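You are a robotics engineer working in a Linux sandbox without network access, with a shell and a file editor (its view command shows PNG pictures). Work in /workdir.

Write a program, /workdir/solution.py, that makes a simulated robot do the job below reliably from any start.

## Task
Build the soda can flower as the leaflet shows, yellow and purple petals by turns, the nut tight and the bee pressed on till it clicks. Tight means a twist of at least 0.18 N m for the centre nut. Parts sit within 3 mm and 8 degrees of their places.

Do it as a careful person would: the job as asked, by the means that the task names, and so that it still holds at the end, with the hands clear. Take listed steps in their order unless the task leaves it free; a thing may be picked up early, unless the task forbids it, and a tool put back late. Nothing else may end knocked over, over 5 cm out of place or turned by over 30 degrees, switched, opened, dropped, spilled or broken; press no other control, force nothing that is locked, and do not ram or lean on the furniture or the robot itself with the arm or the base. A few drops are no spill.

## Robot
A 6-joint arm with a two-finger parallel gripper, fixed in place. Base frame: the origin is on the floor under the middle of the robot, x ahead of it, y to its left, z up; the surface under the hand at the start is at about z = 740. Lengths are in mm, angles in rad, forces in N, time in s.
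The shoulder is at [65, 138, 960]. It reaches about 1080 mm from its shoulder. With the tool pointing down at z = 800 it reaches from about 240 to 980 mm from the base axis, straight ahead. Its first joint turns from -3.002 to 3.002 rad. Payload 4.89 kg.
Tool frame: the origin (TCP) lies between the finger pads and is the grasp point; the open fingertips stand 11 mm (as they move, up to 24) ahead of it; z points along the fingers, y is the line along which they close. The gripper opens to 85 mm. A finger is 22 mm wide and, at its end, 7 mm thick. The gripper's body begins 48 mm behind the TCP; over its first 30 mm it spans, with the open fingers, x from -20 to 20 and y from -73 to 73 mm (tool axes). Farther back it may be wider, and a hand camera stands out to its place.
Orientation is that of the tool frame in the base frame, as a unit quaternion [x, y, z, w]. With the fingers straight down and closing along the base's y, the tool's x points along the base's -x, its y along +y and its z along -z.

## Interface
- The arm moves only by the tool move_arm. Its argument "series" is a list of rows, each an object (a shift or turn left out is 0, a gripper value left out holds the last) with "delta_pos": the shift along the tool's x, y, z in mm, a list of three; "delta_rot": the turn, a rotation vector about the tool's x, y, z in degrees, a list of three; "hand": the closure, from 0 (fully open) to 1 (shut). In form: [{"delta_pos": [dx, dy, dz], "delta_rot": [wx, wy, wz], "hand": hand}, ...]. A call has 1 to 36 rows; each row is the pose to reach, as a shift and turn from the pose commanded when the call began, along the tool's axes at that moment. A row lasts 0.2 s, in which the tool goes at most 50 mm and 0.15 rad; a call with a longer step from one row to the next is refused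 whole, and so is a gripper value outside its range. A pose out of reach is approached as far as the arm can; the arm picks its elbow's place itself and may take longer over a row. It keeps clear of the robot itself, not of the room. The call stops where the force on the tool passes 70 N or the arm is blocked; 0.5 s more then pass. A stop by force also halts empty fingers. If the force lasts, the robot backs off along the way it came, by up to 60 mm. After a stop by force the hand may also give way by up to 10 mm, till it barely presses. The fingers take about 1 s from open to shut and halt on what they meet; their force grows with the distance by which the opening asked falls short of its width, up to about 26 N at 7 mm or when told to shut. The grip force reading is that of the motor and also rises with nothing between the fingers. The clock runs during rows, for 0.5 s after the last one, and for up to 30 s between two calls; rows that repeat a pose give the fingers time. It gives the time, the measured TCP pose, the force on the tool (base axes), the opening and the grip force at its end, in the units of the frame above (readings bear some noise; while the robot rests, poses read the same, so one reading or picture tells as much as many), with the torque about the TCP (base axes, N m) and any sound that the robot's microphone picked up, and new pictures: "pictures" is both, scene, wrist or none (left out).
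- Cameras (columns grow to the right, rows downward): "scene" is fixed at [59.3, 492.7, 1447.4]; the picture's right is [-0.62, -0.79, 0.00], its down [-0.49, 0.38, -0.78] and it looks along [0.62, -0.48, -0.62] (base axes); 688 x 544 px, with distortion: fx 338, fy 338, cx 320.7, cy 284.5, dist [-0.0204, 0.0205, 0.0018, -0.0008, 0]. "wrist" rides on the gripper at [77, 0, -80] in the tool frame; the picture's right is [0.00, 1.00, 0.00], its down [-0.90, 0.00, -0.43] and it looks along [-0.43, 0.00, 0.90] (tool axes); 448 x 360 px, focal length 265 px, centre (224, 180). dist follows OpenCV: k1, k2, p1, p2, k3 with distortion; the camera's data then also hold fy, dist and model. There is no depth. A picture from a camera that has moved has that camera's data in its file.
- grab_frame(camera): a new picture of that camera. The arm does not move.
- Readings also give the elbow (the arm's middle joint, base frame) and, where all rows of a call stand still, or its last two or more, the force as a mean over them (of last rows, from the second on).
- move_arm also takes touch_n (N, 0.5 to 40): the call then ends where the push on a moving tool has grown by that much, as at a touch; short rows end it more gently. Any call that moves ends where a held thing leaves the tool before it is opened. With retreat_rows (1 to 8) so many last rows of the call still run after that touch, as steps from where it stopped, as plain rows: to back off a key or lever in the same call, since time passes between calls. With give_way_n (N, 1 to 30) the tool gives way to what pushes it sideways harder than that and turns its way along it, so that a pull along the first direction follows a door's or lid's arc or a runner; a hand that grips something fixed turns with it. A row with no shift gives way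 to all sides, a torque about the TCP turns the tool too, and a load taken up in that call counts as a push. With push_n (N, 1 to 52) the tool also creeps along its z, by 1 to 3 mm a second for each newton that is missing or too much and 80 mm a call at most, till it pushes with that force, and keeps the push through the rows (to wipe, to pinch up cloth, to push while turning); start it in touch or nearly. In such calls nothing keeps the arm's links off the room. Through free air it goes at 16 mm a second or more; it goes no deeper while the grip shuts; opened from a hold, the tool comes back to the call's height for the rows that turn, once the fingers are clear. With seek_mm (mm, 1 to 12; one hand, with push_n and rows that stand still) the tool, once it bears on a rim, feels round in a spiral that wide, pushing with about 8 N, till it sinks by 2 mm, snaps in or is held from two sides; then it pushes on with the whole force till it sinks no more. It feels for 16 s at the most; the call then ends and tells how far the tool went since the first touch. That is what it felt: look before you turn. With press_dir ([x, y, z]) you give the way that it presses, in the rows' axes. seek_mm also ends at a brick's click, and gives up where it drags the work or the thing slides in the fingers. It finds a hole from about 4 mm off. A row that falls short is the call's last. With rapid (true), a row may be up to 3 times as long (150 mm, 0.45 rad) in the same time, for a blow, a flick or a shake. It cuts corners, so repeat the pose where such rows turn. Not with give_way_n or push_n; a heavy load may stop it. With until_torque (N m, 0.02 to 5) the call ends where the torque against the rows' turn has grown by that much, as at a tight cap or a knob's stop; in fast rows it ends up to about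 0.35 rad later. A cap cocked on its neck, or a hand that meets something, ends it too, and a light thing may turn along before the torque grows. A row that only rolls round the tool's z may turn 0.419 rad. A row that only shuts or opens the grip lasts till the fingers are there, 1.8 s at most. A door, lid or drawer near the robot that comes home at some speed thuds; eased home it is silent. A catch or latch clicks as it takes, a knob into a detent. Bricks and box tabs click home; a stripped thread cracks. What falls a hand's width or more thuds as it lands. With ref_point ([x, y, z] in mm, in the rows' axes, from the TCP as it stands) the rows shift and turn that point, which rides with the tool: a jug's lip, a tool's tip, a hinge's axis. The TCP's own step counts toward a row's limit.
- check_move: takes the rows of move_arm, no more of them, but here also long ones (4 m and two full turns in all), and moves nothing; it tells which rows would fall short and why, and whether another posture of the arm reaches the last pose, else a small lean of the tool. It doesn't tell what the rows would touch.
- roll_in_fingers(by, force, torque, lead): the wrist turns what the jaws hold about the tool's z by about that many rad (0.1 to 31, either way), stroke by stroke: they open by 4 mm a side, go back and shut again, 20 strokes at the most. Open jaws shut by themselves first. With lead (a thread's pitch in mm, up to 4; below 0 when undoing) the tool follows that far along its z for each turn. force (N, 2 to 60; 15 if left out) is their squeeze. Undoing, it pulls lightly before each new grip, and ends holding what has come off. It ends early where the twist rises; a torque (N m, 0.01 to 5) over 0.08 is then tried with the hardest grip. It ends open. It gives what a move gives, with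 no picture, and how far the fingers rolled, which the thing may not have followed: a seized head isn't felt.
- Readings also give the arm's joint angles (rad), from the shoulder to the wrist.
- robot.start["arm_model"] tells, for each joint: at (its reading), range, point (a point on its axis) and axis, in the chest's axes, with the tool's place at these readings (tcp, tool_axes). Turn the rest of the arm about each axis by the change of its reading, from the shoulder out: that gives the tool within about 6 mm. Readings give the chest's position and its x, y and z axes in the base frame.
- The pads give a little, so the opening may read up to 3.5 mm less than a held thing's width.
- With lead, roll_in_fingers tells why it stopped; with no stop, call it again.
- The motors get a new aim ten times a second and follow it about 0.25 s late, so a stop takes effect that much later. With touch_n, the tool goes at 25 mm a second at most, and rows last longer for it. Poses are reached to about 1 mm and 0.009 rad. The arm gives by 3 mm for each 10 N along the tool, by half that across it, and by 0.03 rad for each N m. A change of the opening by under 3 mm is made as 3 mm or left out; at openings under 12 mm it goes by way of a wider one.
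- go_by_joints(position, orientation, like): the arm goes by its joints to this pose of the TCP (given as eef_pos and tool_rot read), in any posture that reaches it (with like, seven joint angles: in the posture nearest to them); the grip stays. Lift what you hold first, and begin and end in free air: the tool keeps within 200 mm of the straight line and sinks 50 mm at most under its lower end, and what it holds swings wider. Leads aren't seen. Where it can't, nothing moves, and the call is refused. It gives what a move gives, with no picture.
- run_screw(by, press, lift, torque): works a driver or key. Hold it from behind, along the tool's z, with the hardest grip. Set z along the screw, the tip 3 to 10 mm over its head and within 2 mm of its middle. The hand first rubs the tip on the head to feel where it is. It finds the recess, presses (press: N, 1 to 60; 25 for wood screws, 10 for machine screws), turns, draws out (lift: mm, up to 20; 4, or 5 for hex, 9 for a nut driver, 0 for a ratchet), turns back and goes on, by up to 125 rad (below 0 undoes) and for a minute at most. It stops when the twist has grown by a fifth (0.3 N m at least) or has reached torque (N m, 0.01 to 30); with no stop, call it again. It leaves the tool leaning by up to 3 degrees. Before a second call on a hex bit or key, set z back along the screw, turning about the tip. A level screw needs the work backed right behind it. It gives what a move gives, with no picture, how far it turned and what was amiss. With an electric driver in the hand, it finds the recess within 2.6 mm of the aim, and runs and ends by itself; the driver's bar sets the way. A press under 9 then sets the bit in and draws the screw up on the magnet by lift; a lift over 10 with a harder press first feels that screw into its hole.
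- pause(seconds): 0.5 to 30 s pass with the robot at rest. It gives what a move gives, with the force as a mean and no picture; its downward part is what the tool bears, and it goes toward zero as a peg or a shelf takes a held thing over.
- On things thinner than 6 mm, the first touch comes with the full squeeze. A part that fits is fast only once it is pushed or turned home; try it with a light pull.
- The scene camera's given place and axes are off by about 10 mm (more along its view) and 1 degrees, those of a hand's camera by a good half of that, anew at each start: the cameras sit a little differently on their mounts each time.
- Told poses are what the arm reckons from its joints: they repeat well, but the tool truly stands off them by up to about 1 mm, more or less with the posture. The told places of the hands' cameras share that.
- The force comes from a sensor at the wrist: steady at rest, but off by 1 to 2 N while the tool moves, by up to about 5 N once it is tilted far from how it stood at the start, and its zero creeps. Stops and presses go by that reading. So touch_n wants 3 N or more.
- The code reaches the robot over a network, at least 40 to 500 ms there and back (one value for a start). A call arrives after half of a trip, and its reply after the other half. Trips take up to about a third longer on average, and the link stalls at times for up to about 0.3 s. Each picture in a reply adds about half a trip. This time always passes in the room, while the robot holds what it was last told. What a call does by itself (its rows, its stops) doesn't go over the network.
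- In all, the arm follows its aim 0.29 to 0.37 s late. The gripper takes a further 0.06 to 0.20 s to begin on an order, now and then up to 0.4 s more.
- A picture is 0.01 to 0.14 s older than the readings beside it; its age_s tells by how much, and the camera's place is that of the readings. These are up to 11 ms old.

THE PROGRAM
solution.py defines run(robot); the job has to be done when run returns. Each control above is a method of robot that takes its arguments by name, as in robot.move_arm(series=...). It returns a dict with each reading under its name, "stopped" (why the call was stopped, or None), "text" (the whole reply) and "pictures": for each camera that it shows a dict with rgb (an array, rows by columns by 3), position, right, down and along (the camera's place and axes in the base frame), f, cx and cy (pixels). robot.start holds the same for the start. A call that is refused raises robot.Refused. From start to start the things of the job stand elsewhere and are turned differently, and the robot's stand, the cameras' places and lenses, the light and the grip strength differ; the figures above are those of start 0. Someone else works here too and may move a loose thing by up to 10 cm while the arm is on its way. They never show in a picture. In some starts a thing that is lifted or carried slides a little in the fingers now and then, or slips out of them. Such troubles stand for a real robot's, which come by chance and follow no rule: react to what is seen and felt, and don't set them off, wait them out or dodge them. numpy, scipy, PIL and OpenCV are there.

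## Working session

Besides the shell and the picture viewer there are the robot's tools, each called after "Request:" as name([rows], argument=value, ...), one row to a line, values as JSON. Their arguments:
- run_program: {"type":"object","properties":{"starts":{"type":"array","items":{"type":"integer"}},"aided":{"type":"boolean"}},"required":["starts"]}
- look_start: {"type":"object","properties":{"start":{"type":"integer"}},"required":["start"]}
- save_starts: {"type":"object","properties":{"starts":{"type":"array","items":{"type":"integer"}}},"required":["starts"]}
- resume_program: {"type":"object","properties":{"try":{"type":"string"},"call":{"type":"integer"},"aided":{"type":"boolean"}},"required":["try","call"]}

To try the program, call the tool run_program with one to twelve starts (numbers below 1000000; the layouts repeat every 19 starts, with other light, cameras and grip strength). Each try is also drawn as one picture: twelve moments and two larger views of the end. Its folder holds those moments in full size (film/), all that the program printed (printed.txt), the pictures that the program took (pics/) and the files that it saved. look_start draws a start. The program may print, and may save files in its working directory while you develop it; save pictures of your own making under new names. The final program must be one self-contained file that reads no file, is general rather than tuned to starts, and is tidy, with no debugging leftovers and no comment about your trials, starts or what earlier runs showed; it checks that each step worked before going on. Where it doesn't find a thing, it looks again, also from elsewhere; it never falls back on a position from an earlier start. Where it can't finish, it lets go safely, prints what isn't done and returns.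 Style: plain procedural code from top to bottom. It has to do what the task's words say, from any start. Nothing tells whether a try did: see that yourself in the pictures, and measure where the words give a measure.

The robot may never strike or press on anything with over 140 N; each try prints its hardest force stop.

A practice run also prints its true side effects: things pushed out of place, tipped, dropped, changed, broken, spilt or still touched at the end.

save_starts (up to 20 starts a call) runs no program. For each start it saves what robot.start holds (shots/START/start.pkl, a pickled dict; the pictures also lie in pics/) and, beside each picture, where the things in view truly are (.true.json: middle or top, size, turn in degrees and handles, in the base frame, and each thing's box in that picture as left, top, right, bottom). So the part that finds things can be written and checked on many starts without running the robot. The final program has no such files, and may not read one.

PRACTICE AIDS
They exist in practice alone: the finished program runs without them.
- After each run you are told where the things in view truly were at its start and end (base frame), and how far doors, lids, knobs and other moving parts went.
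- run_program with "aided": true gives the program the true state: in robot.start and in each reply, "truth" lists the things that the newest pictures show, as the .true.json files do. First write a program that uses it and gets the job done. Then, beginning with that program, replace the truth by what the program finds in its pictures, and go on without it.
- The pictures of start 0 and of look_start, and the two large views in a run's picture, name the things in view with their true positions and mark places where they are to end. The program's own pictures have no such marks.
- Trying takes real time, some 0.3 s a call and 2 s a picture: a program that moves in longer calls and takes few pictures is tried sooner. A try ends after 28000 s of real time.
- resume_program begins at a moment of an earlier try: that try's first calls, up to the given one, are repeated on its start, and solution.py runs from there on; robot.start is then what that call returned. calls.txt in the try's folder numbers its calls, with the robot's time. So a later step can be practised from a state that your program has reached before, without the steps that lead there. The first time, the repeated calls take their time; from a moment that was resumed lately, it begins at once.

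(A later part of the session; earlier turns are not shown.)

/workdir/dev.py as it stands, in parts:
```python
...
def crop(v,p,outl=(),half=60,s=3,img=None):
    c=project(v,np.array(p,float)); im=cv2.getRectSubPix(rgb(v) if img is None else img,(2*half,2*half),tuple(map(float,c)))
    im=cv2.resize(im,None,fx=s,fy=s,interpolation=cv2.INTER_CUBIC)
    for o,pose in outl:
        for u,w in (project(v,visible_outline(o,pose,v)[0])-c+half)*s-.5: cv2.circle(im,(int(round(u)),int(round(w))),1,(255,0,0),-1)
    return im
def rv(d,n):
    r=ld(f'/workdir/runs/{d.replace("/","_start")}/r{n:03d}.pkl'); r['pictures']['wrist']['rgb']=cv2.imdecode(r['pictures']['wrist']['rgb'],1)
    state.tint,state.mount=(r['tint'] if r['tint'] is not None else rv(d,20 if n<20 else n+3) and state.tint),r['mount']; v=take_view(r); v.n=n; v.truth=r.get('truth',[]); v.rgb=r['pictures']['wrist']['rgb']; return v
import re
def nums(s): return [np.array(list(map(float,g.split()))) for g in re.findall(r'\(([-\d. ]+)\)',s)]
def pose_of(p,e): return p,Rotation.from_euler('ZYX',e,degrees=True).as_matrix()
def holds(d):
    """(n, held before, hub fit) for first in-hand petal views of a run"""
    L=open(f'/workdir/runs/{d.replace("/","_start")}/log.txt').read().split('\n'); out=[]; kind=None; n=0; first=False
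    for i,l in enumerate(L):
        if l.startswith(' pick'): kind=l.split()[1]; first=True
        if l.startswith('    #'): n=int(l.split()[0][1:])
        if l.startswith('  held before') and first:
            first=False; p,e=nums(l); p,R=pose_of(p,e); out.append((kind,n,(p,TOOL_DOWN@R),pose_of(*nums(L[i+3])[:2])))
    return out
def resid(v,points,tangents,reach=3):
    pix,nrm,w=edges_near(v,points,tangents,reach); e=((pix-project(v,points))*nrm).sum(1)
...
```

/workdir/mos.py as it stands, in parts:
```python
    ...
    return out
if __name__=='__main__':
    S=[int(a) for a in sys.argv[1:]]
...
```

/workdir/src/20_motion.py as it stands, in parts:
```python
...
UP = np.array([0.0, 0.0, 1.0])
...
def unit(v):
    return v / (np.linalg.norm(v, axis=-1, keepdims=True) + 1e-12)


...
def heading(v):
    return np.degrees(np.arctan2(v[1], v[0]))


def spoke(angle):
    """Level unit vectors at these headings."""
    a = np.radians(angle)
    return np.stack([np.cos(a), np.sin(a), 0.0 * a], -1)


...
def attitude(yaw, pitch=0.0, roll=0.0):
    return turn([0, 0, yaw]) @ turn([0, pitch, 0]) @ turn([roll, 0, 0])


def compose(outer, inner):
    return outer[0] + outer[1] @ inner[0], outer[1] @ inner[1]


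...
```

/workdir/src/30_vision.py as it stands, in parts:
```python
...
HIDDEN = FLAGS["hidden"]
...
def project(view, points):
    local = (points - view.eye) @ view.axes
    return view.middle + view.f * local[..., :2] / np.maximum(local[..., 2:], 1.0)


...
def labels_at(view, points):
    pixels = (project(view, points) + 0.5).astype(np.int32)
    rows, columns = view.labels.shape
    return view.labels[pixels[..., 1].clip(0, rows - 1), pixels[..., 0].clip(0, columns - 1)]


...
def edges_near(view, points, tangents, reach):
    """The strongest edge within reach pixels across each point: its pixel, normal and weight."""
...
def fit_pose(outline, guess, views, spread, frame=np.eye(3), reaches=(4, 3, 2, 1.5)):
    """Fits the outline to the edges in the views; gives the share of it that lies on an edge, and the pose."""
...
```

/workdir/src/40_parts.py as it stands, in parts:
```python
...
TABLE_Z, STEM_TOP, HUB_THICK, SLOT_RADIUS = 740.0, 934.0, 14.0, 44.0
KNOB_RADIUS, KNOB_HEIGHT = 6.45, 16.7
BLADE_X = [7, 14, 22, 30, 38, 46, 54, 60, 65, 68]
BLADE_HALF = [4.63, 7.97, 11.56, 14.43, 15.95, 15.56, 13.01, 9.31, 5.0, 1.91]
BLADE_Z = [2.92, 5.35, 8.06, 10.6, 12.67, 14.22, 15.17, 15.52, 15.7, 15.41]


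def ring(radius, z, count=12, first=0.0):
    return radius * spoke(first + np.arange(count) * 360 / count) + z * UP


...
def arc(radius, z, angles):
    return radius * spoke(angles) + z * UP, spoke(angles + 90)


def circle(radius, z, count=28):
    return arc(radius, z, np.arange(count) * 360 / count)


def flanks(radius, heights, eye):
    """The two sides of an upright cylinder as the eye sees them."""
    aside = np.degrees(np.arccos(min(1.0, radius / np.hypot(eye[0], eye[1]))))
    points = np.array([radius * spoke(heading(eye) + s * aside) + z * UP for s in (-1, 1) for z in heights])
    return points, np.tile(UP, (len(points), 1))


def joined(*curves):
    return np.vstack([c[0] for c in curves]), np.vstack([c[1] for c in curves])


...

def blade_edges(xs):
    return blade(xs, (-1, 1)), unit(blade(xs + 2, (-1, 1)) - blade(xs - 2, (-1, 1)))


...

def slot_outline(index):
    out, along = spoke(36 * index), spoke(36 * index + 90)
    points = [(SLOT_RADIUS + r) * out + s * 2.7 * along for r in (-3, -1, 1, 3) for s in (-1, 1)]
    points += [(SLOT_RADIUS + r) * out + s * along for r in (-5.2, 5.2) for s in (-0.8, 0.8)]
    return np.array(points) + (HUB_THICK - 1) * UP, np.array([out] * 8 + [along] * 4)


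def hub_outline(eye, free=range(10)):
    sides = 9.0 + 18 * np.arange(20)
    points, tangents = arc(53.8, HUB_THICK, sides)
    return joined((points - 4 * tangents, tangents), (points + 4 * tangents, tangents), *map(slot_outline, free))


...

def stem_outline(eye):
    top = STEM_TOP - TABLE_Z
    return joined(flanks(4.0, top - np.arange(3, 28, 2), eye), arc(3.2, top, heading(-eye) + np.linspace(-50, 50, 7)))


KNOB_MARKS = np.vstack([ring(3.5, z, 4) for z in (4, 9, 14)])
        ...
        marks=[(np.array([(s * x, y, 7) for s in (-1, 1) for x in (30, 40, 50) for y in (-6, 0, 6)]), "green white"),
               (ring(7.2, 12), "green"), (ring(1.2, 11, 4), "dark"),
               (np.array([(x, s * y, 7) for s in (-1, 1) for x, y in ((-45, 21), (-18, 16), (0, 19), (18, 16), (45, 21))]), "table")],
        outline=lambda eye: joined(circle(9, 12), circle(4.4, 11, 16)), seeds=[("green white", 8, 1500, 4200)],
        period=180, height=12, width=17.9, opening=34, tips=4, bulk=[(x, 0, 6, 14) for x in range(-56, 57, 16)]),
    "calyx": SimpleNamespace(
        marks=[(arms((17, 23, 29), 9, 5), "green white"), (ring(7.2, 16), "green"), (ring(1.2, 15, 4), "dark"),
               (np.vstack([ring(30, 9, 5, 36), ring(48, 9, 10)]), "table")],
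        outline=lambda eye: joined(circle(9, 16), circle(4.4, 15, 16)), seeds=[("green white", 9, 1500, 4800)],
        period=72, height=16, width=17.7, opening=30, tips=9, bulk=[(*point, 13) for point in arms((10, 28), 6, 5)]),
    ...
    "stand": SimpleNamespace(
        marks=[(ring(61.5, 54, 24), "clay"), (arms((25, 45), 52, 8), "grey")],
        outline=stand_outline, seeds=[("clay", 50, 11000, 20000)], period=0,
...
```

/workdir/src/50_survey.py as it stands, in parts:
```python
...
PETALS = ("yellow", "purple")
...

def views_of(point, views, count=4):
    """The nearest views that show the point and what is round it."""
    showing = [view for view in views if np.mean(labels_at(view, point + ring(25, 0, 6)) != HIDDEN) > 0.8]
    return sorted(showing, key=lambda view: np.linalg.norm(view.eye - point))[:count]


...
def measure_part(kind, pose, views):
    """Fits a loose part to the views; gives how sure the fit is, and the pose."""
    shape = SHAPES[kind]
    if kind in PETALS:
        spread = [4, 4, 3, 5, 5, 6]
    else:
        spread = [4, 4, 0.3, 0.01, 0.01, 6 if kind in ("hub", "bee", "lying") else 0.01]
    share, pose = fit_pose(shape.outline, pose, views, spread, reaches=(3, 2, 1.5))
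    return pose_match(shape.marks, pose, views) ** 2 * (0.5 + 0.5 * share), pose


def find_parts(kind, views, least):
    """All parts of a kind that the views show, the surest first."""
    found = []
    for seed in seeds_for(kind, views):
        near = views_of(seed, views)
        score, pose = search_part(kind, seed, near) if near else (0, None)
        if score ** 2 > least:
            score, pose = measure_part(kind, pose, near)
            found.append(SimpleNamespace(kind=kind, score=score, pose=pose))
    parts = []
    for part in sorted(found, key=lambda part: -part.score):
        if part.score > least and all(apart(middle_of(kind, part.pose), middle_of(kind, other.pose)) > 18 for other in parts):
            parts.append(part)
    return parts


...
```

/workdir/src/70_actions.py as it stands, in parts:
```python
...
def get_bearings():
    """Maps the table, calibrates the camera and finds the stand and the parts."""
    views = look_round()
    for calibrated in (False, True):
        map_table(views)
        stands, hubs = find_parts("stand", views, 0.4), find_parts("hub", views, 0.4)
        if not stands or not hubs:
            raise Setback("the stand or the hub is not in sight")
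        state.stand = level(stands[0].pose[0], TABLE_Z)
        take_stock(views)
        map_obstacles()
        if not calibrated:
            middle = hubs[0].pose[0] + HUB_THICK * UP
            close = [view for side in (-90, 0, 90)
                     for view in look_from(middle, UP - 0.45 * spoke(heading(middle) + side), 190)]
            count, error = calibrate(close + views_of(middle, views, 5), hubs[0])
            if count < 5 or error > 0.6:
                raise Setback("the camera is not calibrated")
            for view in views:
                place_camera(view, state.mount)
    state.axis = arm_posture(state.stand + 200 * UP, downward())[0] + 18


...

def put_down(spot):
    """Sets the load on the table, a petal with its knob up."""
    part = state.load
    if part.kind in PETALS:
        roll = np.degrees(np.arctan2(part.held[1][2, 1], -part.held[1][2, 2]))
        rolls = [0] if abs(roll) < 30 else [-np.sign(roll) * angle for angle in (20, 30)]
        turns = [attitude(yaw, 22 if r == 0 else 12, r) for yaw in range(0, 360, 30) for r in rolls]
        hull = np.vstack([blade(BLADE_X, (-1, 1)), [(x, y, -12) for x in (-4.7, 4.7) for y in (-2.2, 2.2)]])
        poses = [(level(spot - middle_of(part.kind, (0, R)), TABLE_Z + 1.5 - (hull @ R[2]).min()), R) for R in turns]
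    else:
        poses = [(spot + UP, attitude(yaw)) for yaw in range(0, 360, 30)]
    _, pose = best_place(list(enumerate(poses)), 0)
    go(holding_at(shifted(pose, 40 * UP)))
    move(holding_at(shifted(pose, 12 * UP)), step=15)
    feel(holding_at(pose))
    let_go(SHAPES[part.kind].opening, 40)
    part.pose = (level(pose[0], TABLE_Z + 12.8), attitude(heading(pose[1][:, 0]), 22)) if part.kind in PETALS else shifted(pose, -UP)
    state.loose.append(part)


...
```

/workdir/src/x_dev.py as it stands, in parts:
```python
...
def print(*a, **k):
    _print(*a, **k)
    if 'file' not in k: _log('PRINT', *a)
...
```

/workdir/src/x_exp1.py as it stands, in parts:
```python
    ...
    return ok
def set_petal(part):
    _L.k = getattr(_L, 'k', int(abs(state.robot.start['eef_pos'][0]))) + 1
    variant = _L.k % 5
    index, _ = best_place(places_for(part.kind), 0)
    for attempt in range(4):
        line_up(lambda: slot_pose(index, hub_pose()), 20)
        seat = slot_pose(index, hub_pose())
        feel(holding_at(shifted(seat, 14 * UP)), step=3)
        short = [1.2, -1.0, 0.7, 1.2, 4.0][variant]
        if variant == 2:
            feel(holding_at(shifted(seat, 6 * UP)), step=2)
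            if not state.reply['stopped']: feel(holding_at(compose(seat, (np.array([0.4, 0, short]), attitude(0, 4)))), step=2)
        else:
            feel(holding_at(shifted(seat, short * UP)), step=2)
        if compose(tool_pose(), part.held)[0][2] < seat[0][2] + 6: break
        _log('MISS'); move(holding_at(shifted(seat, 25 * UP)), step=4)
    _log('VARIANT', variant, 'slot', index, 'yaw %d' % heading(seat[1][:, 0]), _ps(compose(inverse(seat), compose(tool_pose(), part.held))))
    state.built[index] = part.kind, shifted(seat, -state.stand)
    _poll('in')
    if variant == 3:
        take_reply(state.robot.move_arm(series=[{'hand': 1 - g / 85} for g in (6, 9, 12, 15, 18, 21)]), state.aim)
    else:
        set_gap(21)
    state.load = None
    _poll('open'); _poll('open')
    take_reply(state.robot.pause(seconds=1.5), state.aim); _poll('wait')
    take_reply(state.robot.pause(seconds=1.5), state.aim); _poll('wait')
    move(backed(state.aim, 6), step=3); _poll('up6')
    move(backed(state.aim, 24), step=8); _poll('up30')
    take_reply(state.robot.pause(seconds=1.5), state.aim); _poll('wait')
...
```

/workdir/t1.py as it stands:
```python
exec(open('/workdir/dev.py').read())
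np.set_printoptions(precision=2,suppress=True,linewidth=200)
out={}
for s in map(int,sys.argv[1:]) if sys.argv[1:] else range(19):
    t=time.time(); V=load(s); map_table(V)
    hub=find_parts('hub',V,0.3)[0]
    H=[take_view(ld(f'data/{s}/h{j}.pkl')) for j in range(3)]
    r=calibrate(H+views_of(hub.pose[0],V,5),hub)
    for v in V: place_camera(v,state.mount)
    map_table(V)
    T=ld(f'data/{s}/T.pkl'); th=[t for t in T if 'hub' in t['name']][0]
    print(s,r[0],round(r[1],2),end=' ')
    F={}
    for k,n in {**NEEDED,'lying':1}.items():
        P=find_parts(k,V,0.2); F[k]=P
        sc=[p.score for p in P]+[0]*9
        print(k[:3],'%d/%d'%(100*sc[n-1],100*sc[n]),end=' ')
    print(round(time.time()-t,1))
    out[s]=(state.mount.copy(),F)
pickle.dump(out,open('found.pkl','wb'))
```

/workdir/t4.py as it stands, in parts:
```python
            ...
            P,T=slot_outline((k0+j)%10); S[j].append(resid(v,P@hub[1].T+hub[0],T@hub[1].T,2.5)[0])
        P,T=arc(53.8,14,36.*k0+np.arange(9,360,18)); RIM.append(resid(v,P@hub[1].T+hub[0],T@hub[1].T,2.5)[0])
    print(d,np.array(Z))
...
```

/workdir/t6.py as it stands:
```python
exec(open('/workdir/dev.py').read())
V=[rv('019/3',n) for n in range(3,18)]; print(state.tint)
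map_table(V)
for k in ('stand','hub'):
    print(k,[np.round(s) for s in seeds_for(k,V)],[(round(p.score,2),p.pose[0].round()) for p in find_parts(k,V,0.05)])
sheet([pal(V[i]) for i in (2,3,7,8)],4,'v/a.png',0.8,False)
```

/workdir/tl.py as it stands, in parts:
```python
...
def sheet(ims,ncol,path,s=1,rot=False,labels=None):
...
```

```bash
cd /workdir; sed -n 222,245p runs/018_start4/log.txt | cut -c1-150; python3 - <<'E'
exec(open('/workdir/dev.py').read())
np.set_printoptions(precision=1,suppress=True,linewidth=200)
import os
for n in range(140,154):
    if os.path.exists(f'runs/018_start4/r{n:03d}.pkl'):
        v=rv('018/4',n); print(n,v.p,[(t['centre'],t['yaw'],t['tilt'],t['size']) for t in v.truth if 'collar' in t['name']][:1])
# in-hand truth for all first holds
for d in ['018/8','018/6','018/4','019/8','019/6','019/27','019/25','019/15']:
    o=[]
    for kind,n,held,hub in holds(d):
        v=rv(d,n); p,R=compose((v.p,v.R),held)
        if kind in PETALS or not v.truth: continue
        c=p+R@[0,0,{'leaves':6.5,'hub':13}.get(kind,8)]; t=min(v.truth,key=lambda t:np.linalg.norm(t['centre']-c))
        e=v.R.T@(t['centre']-c)
        if np.linalg.norm(e)<20: o.append('%s%s/%d'%(kind[:2],e,t['tilt']))
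    print(d,*o)
E
```

```text
    #142 335s move  (771.3 -320.6 1055.1) (-0 -3 0) F (-0.5 0.4 -0.2) g 85.1 PIC 
    #143 337s move  (747.4 -519.9 1061.9) (0 -8 0) F (0.5 0.5 -0.4) g 85.1 PIC 
  stock hub(536 -323 740)1.00 spa(484 -20 740)1.00 lea(301 -270 740)0.78 cal(775 -448 740)0.98 dom(538 -475 740)0.89 nut(427 -48 740)0.97 bee(432 -217
 find_flower
    #144 342s move  (669.8 -104.3 991.4) (-60 -6 0) F (0.5 -0.4 -0.1) g 85.1 PIC 
    #145 346s move  (657.8 -173.1 991.3) (40 -6 -0) F (0.4 0.4 -0.5) g 85.1 PIC 
   fit22 share 0.73 (692.1 -143.5 739.9)(-0.0 0.0 -0.0) moved (1.2 -0.1 -0.1) (-0.0 0.0 -0.0)
  track True (692.1 -143.5 740.0) truth stem sta (693.0 -144.0 837.0) yaw 83.0 tilt 0
STEP leaves96 leaves #145
 pick leaves (301.2 -270.3 739.9)(47.6 -0.0 -0.0)
    #146 352s move  (300.6 -270.2 828.7) (-132 0 -0) F (0.5 0.1 -0.6) g 33.9 PIC 
   fit23 share 0.41 (296.9 -272.8 739.9)(44.5 -0.0 -0.0) moved (-0.9 -0.3 0.0) (-0.0 0.0 0.0)
  recheck 0.43 truth collar w (301.0 -270.0 747.0) yaw 49.0 tilt 0
    #147 354s move  (296.1 -272.7 829.0) (-135 -0 -0) F (1.0 -0.1 -1.3) g 33.9  
    #148 355s move  (297.2 -272.5 790.0) (-135 0 0) F (0.4 0.5 -0.1) g 33.9 PIC 
   fit24 share 0.38 (297.0 -272.8 739.9)(44.4 0.0 -0.0) moved (-0.5 -0.5 0.0) (-0.0 0.0 0.0)
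  recheck 0.43 truth collar w (301.0 -270.0 747.0) yaw 49.0 tilt 0
    #149 358s move T (296.8 -273.1 768.7) (-135 0 -0) F (0.3 0.4 0.3) g 33.9  
    #150 359s move  (296.7 -273.1 768.7) (-135 0 0) F (0.4 0.1 0.1) g 17.9  
    #151 361s move  (296.9 -273.1 784.5) (-135 0 0) F (-0.3 -0.3 -1.1) g 17.9  
    #152 363s move  (296.7 -273.2 814.4) (-135 0 0) F (0.4 0.5 -1.3) g 17.9  
 thread
    #153 368s move  (693.4 -143.8 983.5) (-7 0 -0) F (0.1 0.2 -0.4) g 17.9 PIC 
  held before (0.4 0.0 28.8)(179.9 0.1 0.0)
140 [ 780.5   79.6 1054.4] [([301.0, -270.0, 747.0], 49.0, 0, [136.0, 28.0, 13.0])]
141 [ 781.2 -120.  1054.6] [([301.0, -270.0, 747.0], 49.0, 0, [136.0, 28.0, 13.0])]
142 [ 771.3 -320.6 1055.1] [([301.0, -270.0, 747.0], 49.0, 0, [136.0, 28.0, 13.0])]
143 [ 747.4 -519.9 1061.9] [([301.0, -270.0, 747.0], 49.0, 0, [136.0, 28.0, 13.0])]
144 [ 669.8 -104.3  991.4] [([301.0, -270.0, 747.0], 49.0, 0, [136.0, 28.0, 13.0])]
145 [ 657.8 -173.1  991.3] [([301.0, -270.0, 747.0], 49.0, 0, [136.0, 28.0, 13.0])]
146 [ 300.6 -270.2  828.7] [([301.0, -270.0, 747.0], 49.0, 0, [136.0, 28.0, 13.0])]
148 [ 297.2 -272.5  790. ] [([301.0, -270.0, 747.0], 49.0, 0, [136.0, 28.0, 13.0])]
153 [ 693.4 -143.8  983.5] [([688.0, -144.0, 962.0], 177.0, 0, [136.0, 28.0, 13.0])]
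018/8 sp[ 0.2 -0.5 -0.5]/0 le[-0.6 -0.2 -0.3]/0 sp[ 0.1 -0.6 -0.3]/0 le[-0.9 -1.   0.2]/0 sp[-0.4 -0.3  0.4]/0 ca[-4.6 -2.1 -0.2]/0 hu[-0.4 -0.1  0. ]/0 do[-0.6 -0.8 -0.5]/0
018/6 sp[-0.3  0.  -0.3]/0 le[-0.3 -0.2 -0.2]/0 sp[ 0.6  0.1 -0.9]/0 le[-0.9 -0.   0.5]/0 sp[-0.2  0.   0.1]/0 ca[-3.1 -1.8  0.1]/0 hu[ 0.8 -0.4 -1. ]/0
018/4 sp[-1.  -0.5  0.5]/0 le[ 0.1 -0.8 -0.3]/0 le[-0.8 -0.4  0. ]/0 sp[-0.2 -0.3 -0.1]/0 le[ 4.8 -0.8 -0.8]/0 le[-0.3 -0.2 -0.1]/0 sp[ 0.1 -0.   0. ]/0 ca[-4.9  1.1 -0.7]/0 hu[-0.2 -0.4 -0.5]/0
019/8 sp[-0.6 -0.3  0.3]/0 le[-0.4  0.2 -0.6]/0 sp[-0.  -0.4 -0.3]/0 le[ 0.2 -0.3 -0.3]/0 sp[-0.5 -0.1 -0. ]/0 ca[-3.3 -2.6 -0.1]/0 hu[-0.5 -0.2  0.4]/0
019/6 sp[-0.2 -0.4 -0.1]/0 le[-0.5  0.  -0.1]/0 sp[-0.   0.4 -0.4]/0 le[-0.3 -0.3 -0.2]/0 sp[-0.1  0.1 -0.1]/0 ca[-4.1 -1.4 -4.4]/0 hu[-0.   0.1 -0.5]/0
019/27 sp[0.4 0.  0.7]/0 le[ 0.3  0.5 -0.4]/0 sp[ 1.1 -0.4  0.4]/0 le[0.8 0.7 0.5]/0 sp[-0.5 -0.1 -0.2]/0 sp[0.7 0.5 0.3]/0 ca[-2.9 -1.9  0.5]/0 hu[0.2 0.3 1.1]/0
019/25 sp[-0.5  0.5 -0.7]/0 le[0.3 0.1 0.1]/0 sp[-0.8 -0.5 -0.4]/0 le[-0.  -0.1 -0.1]/0 sp[-0.2 -0.4 -0.3]/0 ca[-3.6 -2.6 -0.2]/0 hu[-0.4 -0.4  0.5]/0
019/15 sp[-1.5  0.2  0.2]/0 le[ 0.7 -0.1 -0.5]/0 sp[-0.1 -0.7  0.1]/0 le[ 0.9 -0.6 -0.9]/0 sp[-0.7  0.1 -0.2]/0 ca[ 1.2 -4.   0.4]/0 hu[ 0.4 -0.3  0.6]/0 hu[ 0.4 -0.6  0.4]/0
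```

```bash
cd /workdir && cat > t8.py <<'E'
exec(open('/workdir/dev.py').read())
def patch(v,o,ex,ey,hx,hy,res=0.2):
    X,Y=np.meshgrid(np.arange(-hx,hx,res)+res/2,np.arange(hy,-hy,-res)-res/2)
    uv=project(v,o+X[...,None]*ex+Y[...,None]*ey).astype(np.float32)
    return cv2.remap(v.rgb,uv[...,0],uv[...,1],cv2.INTER_CUBIC)
def picks(d,kind):
    L=open(f'runs/{d.replace("/","_start")}/log.txt').read().split('\n'); out=[]; cur=None
    for l in L:
        if l.startswith(' pick'): cur=[pose_of(*nums(l)[:2]),[],None] if l.split()[1] in kind else None; cur and out.append(cur)
        elif l.startswith((' thread',' set_petal',' put_down','PRINT')): cur=None
        elif cur and 'PIC' in l: cur[1].append(int(l.split()[0][1:]))
        elif cur and l.startswith('   fit'): cur[2]=pose_of(*nums(l)[:2])
    return out
RUNS=['018/8','018/6','018/4','019/8','019/6','019/27','019/25','019/15']
if __name__=='__main__':
  ims=[]
  for d in ['018/4','019/27']:
    for g,ns,fit in picks(d,['leaves'])[-3:]:
        for n in ns[:2]:
            v=rv(d,n); p,R=g
            im=patch(v,p+7*UP,R[:,0],R[:,1],72,22)
            for x in range(-70,71,10):
                for y in range(-20,21,5): cv2.circle(im,(int((x+72)*5),int((22-y)*5)),1,(255,0,0),-1)
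            ims.append(im)
  sheet(ims,2,'v/a.png',1,False)
E
python3 t8.py
```

```text
(no output)
```

View /workdir/v/a.png

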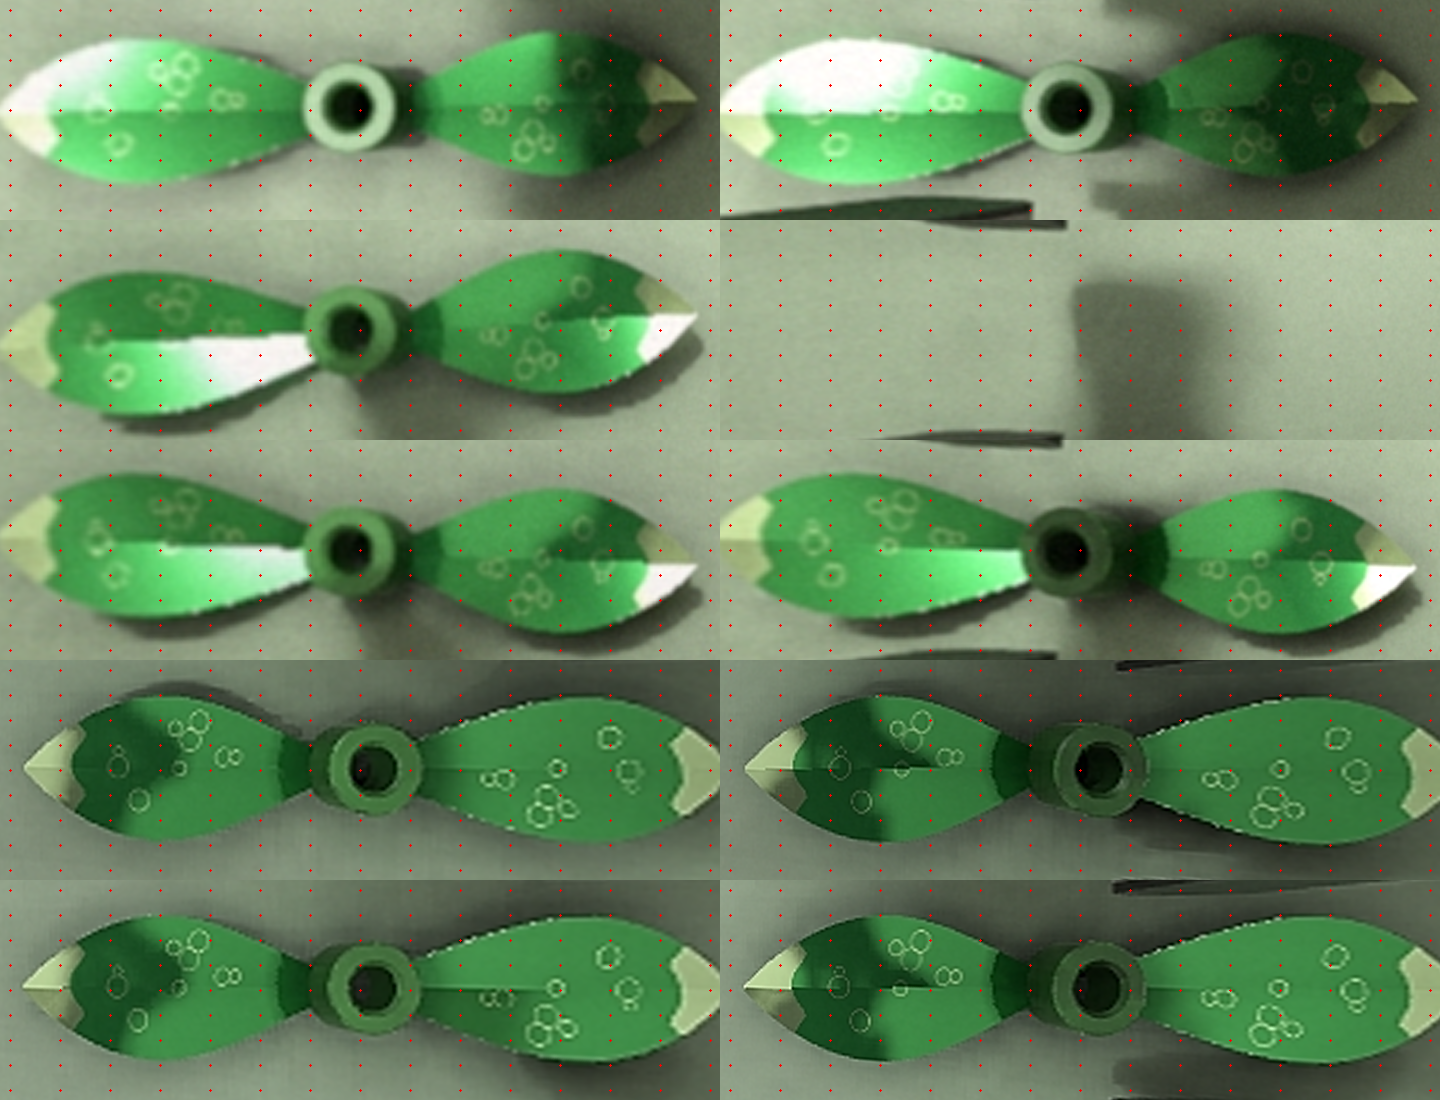

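```bash
cd /workdir && cat > t9.py <<'E'
exec(open('/workdir/t8.py').read().replace("__name__=='__main__'","0"))
np.set_printoptions(precision=1,suppress=True,linewidth=200)
def run(kind,KX,q0,count,top):
    xs=np.linspace(KX[0],KX[-1],2*len(KX)-1); n=len(KX)
    def model(q):
        def pts(x): return np.array([[a,s*np.interp(a,KX,q[:n]),np.interp(a,KX,q[n:])] for a in x for s in (-1,1)])
        P,T=pts(xs),unit(pts(xs+1)-pts(xs-1)); C=[(P@attitude(a).T,T@attitude(a).T) for a in np.arange(count)*360/count]
        return joined(*C,circle(9,top),circle(4.4,top-1,16))
    I=[]
    for d in RUNS:
        for g,ns,fit in picks(d,[kind]):
            if len(ns)>=2: I.append([g,[rv(d,k) for k in ns]])
    q=np.array(q0,float)
    for it,reach in enumerate((5,4,3,2,1.5)):
        S=[]; sh=[]
        for i in I:
            s,i[0]=fit_pose(lambda e:model(q),i[0],i[1],[3,3,.01,.01,.01,4],reaches=(reach+1,reach)); p,R=i[0]; P,T=model(q); sh.append(s)
            for v in i[1]:
                px,nr,w=edges_near(v,P@R.T+p,T@R.T,reach); S.append((v,p,R,px,nr,w*(labels_at(v,P@R.T+p)!=HIDDEN)))
        def f(x):
            P=model(x)[0]; return np.concatenate([((project(v,P@R.T+p)-px)*nr).sum(1)*w for v,p,R,px,nr,w in S]+[2*np.diff(x[n:],2)])
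        q=least_squares(f,q,loss='cauchy',f_scale=reach/3).x
    print(kind,KX,q[:n],q[n:],np.round(sh,2)*100,sep='\n')
    return [crop(i[1][0],i[0][0]+8*UP,[(lambda e:model(q),i[0])],half=110 if kind=='leaves' else 55,s=1.5 if kind=='leaves' else 3) for i in I[:4]]
a=run('leaves',[14,22,30,38,46,54,60,65],[5.5,9.5,12.5,14,13.8,11,7.5,3]+[3,5,7,9,10.5,11.5,12,12.5],2,12)
b=run('calyx',[13,18,23,28,33,37],[4.5,6.5,7,6.5,4.5,2]+[4,6,7,9,10,11],5,16)
sheet(a+b,4,'v/a.png',1,False)
E
python3 t9.py
```

```text
leaves
[14, 22, 30, 38, 46, 54, 60, 65]
[ 6.5  9.9 12.6 14.  13.6 10.7  7.4  3.3]
[ 4.4  6.7  8.8 10.8 12.8 13.3 13.6 13.4]
[92. 88. 93. 90. 97. 93. 87. 85. 50. 94. 91. 91. 92. 92. 95. 94. 98. 94. 95. 91.]
calyx
[13, 18, 23, 28, 33, 37]
[5.3 6.6 7.2 6.9 5.1 1.6]
[3.8 4.7 5.7 6.5 6.8 3.8]
[90. 92. 91. 87. 93. 91. 94. 92.]
```

View /workdir/v/a.png

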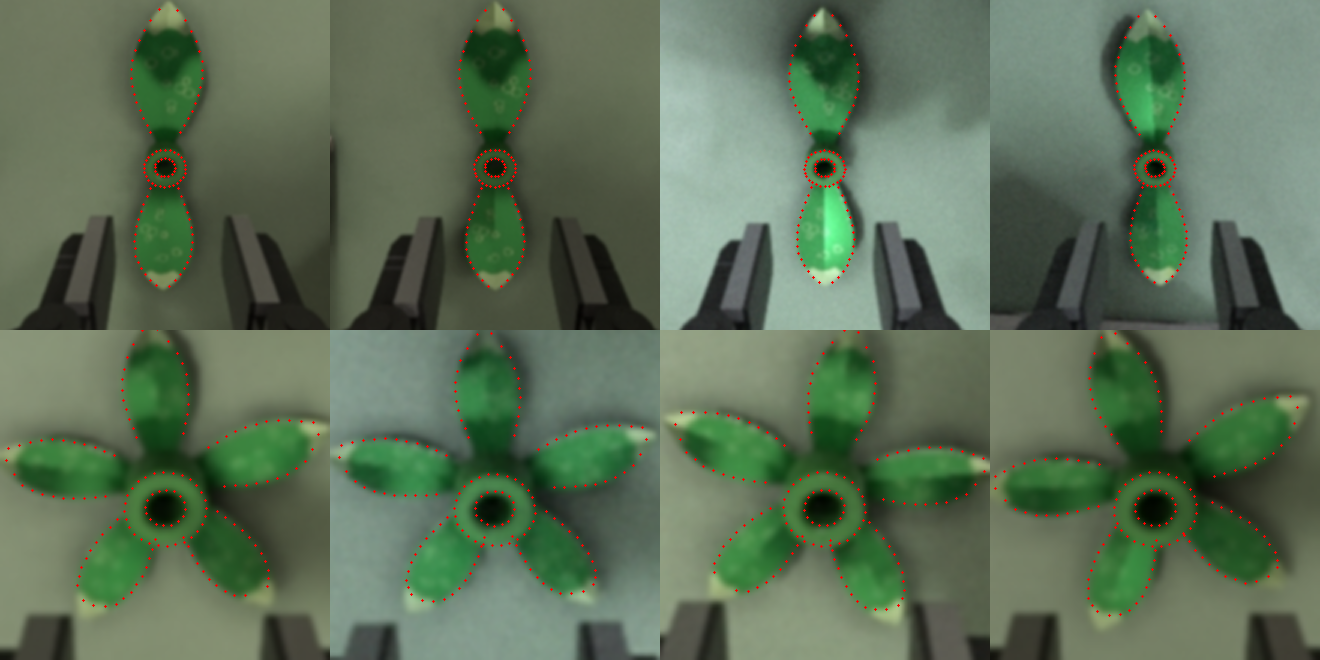

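```bash
cd /workdir && python3 - <<'E'
import re
def sub(f,a,b,cnt=1):
    s=open(f).read(); assert a in s,(f,a); open(f,'w').write(s.replace(a,b) if cnt==0 else s.replace(a,b,cnt))
def func(f,name,new):
    s=open(f).read(); m=re.search(r'^def '+name+r'\(.*?(?=^\S|\Z)',s[s.index('def '+name+'('):].replace('def '+name,'def '+name,1),re.S|re.M)
    i=s.index('\ndef '+name+'(')+1; m=re.search(r'\n\n\n|\Z',s[i:]); open(f,'w').write(s[:i]+new.strip('\n')+(s[i+m.start():] or '\n'))
open('ed.py','w').write('''import re
def sub(f,a,b,cnt=1):
    f='/workdir/src/'+f; s=open(f).read(); assert a in s,(f,a); open(f,'w').write(s.replace(a,b) if cnt==0 else s.replace(a,b,cnt))
def func(f,name,new):
    f='/workdir/src/'+f; s=open(f).read(); i=s.index('\\ndef '+name+'(')+1; m=re.search(r'\\n\\n\\n|\\Z',s[i:])
    open(f,'w').write(s[:i]+new.strip('\\n')+(s[i+m.start():] or '\\n') if new.strip() else s[:i]+s[i+m.end():])
''')
E
python3 - <<'E'
import sys; sys.path.insert(0,'/workdir')
from ed import *
P='40_parts.py'
sub(P,'''BLADE_X = [7, 14, 22, 30, 38, 46, 54, 60, 65, 68]
BLADE_HALF = [4.63, 7.97, 11.56, 14.43, 15.95, 15.56, 13.01, 9.31, 5.0, 1.91]
BLADE_Z = [2.92, 5.35, 8.06, 10.6, 12.67, 14.22, 15.17, 15.52, 15.7, 15.41]
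''','''TAB_END = np.array([0.0, 0.0, -12.0])

# Blades as stations along x, with the half width and the height of the edge there.
PETAL_BLADE = ([7, 14, 22, 30, 38, 46, 54, 60, 65, 68], [4.6, 8.0, 11.6, 14.4, 16.0, 15.6, 13.0, 9.3, 5.0, 1.9],
               [2.9, 5.4, 8.1, 10.6, 12.7, 14.2, 15.2, 15.5, 15.7, 15.4])
LEAF_BLADE = ([14, 22, 30, 38, 46, 54, 60, 65], [6.5, 9.9, 12.6, 14.0, 13.6, 10.7, 7.4, 3.3],
              [4.4, 6.7, 8.8, 10.8, 12.8, 13.3, 13.6, 13.4])
SEPAL_BLADE = [13, 18, 23, 28, 33], [5.3, 6.6, 7.2, 6.9, 5.1], [3.8, 4.7, 5.7, 6.5, 6.8]
''')
func(P,'blade','''
def blade(xs, across, margin=0.0, form=PETAL_BLADE):
    """Points on a blade; across runs from -1 to 1."""
    stations, halves, heights = form
    return np.array([[x, a * (np.interp(x, stations, halves) + margin), np.interp(x, stations, heights)]
                     for x in xs for a in across])
''')
func(P,'blade_edges','''
def blade_edges(xs, form=PETAL_BLADE):
    behind, points, ahead = (blade(xs + step, (-1, 1), 0.0, form) for step in (-2, 0, 2))
    return points, unit(ahead - behind)


def collar_outline(form, count, height):
    """The top of a collar and the edges of the blades round it."""
    points, tangents = blade_edges(np.arange(form[0][0], form[0][-1], 4.0), form)
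    blades = [(points @ attitude(yaw).T, tangents @ attitude(yaw).T) for yaw in np.arange(count) * 360 / count]
    return joined(*blades, circle(9, height), circle(4.4, height - 1, 16))
''')
func(P,'slot_outline','''
def slot_outline(index):
    out, along = spoke(36 * index), spoke(36 * index + 90)
    points = [(SLOT_RADIUS + r) * out + s * 2.75 * along for r in (-3, -1, 1, 3) for s in (-1, 1)]
    points += [(SLOT_RADIUS + r) * out + s * along for r in (-5.3, 5.3) for s in (-0.8, 0.8)]
    return np.array(points) + (HUB_THICK - 0.6) * UP, np.array([out] * 8 + [along] * 4)
''')
sub(P,'''    sides = 9.0 + 18 * np.arange(20)
    points, tangents = arc(53.8, HUB_THICK, sides)
''','''    points, tangents = circle(54.65, HUB_THICK, 20)
''')
func(P,'stem_outline','''
def stem_outline(eye):
    top = STEM_TOP - TABLE_Z
    return joined(flanks(4.0, top - np.arange(2, 11, 2), eye), arc(4.0, top - 0.8, heading(-eye) + np.linspace(-80, 80, 13)))
''')
sub(P,'''               (ring(7.2, 12), "green"), (ring(1.2, 11, 4), "dark"),''','''               (ring(1.2, 11, 4), "dark"),''')
sub(P,'''outline=lambda eye: joined(circle(9, 12), circle(4.4, 11, 16)), seeds''','''outline=lambda eye: collar_outline(LEAF_BLADE, 2, 12), seeds''')
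sub(P,'''"green white"), (ring(7.2, 16), "green"), (ring(1.2, 15, 4), "dark"),''','''"green white"), (ring(1.2, 15, 4), "dark"),''')
sub(P,'''outline=lambda eye: joined(circle(9, 16), circle(4.4, 15, 16)), seeds=[("green''','''outline=lambda eye: collar_outline(SEPAL_BLADE, 5, 16), seeds=[("green''')
sub(P,'(ring(61.5, 54, 24), "clay")','(ring(62, 54, 24), "clay brown")')
S='50_survey.py'
sub(S,'''6 if kind in ("hub", "bee", "lying") else 0.01]''','''6 if shape.period else 0.01]''')
sub(S,'''def find_parts(kind, views, least):
    """All parts of a kind that the views show, the surest first."""''','''def find_parts(kind, views, least, count=4):
    """All parts of a kind that the views show, the surest first; each is fitted to so many views."""''')
sub(S,"near = views_of(seed, views)","near = views_of(seed, views, count)")
sub(S,"def views_of(point, views, count=4):","def views_of(point, views, count):")
A='70_actions.py'
sub(A,'''        stands, hubs = find_parts("stand", views, 0.4), find_parts("hub", views, 0.4)''','''        stands, hubs = (find_parts(kind, views, 0.3, 4 if calibrated else 1) for kind in ("stand", "hub"))''')
sub(A,"blade(BLADE_X, (-1, 1))","blade(PETAL_BLADE[0], (-1, 1))")
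E
python3 t6.py; sed -i 's/hub=find_parts(.hub.,V,0.3)\[0\]/hub=find_parts("hub",V,0.3,1)[0]; print("%.2f %.2f"%(hub.score,find_parts("stand",V,0.1,1)[0].score),end=" ")/' t1.py; (python3 t1.py 0 1 2 3 4 5 6 7 8 9 > /tmp/a.txt & python3 t1.py 10 11 12 13 14 15 16 17 18 > /tmp/b.txt; wait; cat /tmp/a.txt /tmp/b.txt); sed -i 's/arc(53.8,14,36.\*k0+np.arange(9,360,18))/arc(54.65,14,36.*k0+np.arange(0,360,18))/' t4.py; python3 t4.py
```

```text
[-0.12516308 -0.13668299]
stand [array([692., -50., 790.])] [(np.float64(0.46), array([696., -51., 740.]))]
hub [array([ 617., -233.,  752.]), array([584., 208., 752.]), array([730., 204., 752.])] [(np.float64(0.46), array([ 615., -236.,  740.])), (np.float64(0.23), array([584., 199., 740.])), (np.float64(0.15), array([726., 197., 740.]))]
1.00 0.89 0 8 0.14 sta 90/0 hub 100/0 spa 97/21 lea 95/22 cal 98/35 dom 89/23 nut 95/36 bee 81/27 yel 88/0 pur 85/0 lyi 36/34 5.1
1.00 0.73 1 8 0.11 sta 83/0 hub 100/0 spa 100/40 lea 96/20 cal 90/35 dom 93/31 nut 92/0 bee 73/0 yel 87/0 pur 96/0 lyi 49/37 5.1
1.00 0.80 2 8 0.15 sta 84/0 hub 100/0 spa 93/22 lea 94/24 cal 96/36 dom 91/63 nut 93/24 bee 78/30 yel 89/0 pur 95/0 lyi 36/32 5.6
0.90 0.73 3 8 0.11 sta 90/0 hub 99/21 spa 96/33 lea 91/0 cal 97/29 dom 90/0 nut 94/39 bee 93/28 yel 84/0 pur 95/0 lyi 39/35 5.0
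1.00 0.87 4 8 0.13 sta 84/0 hub 100/21 spa 100/28 lea 93/20 cal 97/31 dom 89/22 nut 97/29 bee 88/24 yel 85/0 pur 90/0 lyi 39/36 5.2
1.00 0.89 5 8 0.12 sta 85/0 hub 100/21 spa 91/40 lea 94/22 cal 96/34 dom 90/23 nut 91/41 bee 85/22 yel 86/0 pur 76/0 lyi 51/36 4.3
1.00 0.83 6 8 0.11 sta 89/0 hub 100/23 spa 98/32 lea 94/21 cal 95/34 dom 68/27 nut 93/27 bee 87/27 yel 91/0 pur 94/0 lyi 40/36 5.0
0.81 0.55 7 7 0.11 sta 84/0 hub 100/0 spa 98/28 lea 92/27 cal 95/37 dom 93/37 nut 91/25 bee 78/45 yel 89/0 pur 91/0 lyi 43/27 4.5
1.00 0.93 8 7 0.11 sta 87/0 hub 100/0 spa 100/25 lea 94/20 cal 89/30 dom 86/26 nut 90/28 bee 79/24 yel 82/0 pur 95/0 lyi 39/35 4.1
0.83 0.60 9 8 0.16 sta 80/0 hub 99/21 spa 100/29 lea 96/23 cal 96/50 dom 95/38 nut 93/0 bee 87/28 yel 0/0 pur 96/0 lyi 55/32 4.6
0.99 0.86 10 8 0.11 sta 88/0 hub 99/26 spa 98/21 lea 94/20 cal 93/36 dom 91/28 nut 93/25 bee 90/21 yel 88/0 pur 94/0 lyi 47/43 5.3
1.00 0.89 11 5 0.11 sta 88/0 hub 100/24 spa 99/21 lea 96/20 cal 96/39 dom 87/35 nut 94/20 bee 79/26 yel 91/0 pur 0/0 lyi 74/45 4.6
0.94 0.71 12 8 0.15 sta 80/0 hub 100/24 spa 79/37 lea 91/22 cal 92/36 dom 93/33 nut 94/0 bee 73/31 yel 94/0 pur 94/0 lyi 35/31 4.7
0.86 0.67 13 8 0.12 sta 83/0 hub 99/23 spa 93/0 lea 97/22 cal 93/33 dom 92/25 nut 93/38 bee 74/0 yel 92/0 pur 91/0 lyi 39/34 4.1
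0.80 0.55 14 8 0.13 sta 78/0 hub 92/0 spa 98/37 lea 86/0 cal 93/36 dom 83/33 nut 94/34 bee 81/20 yel 0/0 pur 89/0 lyi 53/36 5.4
1.00 0.80 15 8 0.2 sta 83/0 hub 100/21 spa 98/21 lea 94/21 cal 96/35 dom 92/23 nut 94/20 bee 78/51 yel 94/0 pur 97/0 lyi 24/24 5.6
1.00 0.82 16 8 0.12 sta 85/0 hub 100/23 spa 100/26 lea 90/41 cal 97/42 dom 93/69 nut 80/24 bee 77/57 yel 89/0 pur 96/0 lyi 35/31 6.3
1.00 0.78 17 8 0.14 sta 80/0 hub 100/28 spa 98/37 lea 91/20 cal 91/37 dom 91/29 nut 93/38 bee 77/30 yel 89/0 pur 95/0 lyi 36/28 5.1
1.00 0.73 18 7 0.1 sta 89/0 hub 100/0 spa 100/37 lea 94/21 cal 90/36 dom 66/29 nut 92/24 bee 90/20 yel 91/0 pur 0/0 lyi 43/39 4.5
018/8 [878.66 878.65 878.63]
018/6 [877.63 877.75 877.39]
018/4 [877.86 877.86 877.8 ]
019/8 [878.49 878.7  878.54]
019/6 [877.64 877.5  877.91]
019/27 [879.76 879.89 879.57]
019/25 [878.67 878.46 878.97]
019/15 [879.06 879.31 879.39]
slot 0 [-0.43 -0.44  0.85 -0.13  1.29 -0.33  1.72 -0.54 -0.05 -0.04  2.04  1.93]
slot 1 [ 0.15 -0.86  0.16 -0.81  0.13 -0.44  0.04 -0.61 -0.14 -0.27  0.09  0.17]
slot 2 [ 0.06 -1.64  0.12 -1.41  0.07 -0.67  0.1  -0.5  -0.23 -0.31  0.15  0.01]
slot 3 [ 0.11 -1.16  0.07 -1.52  0.03 -1.56  0.03 -0.55 -0.08 -0.67  0.24  0.13]
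slot 4 [ 0.22 -0.71  0.19 -1.1   0.16 -1.26  0.17 -1.28 -0.03 -0.02  0.2   0.19]
slot 5 [ 0.34 -0.6   0.39 -0.65  0.46 -0.7   0.9  -0.9  -0.02 -0.02  0.31  0.3 ]
rim [-1.99   nan -0.01  0.3   0.19  0.18  0.04 -0.1  -0.22 -0.24 -0.33 -0.36 -0.36 -0.29 -0.14  0.    0.02  0.1   0.05   nan]
[ 0.87 -0.11 -0.   -0.05  0.   -0.14 -0.32 -0.06  0.  ]
[0.13 0.22 0.06 0.18 0.02 0.39 0.49 0.23 0.06]
[1.   0.41 0.16 0.68 0.04 1.27 2.6  0.47 0.15]
```

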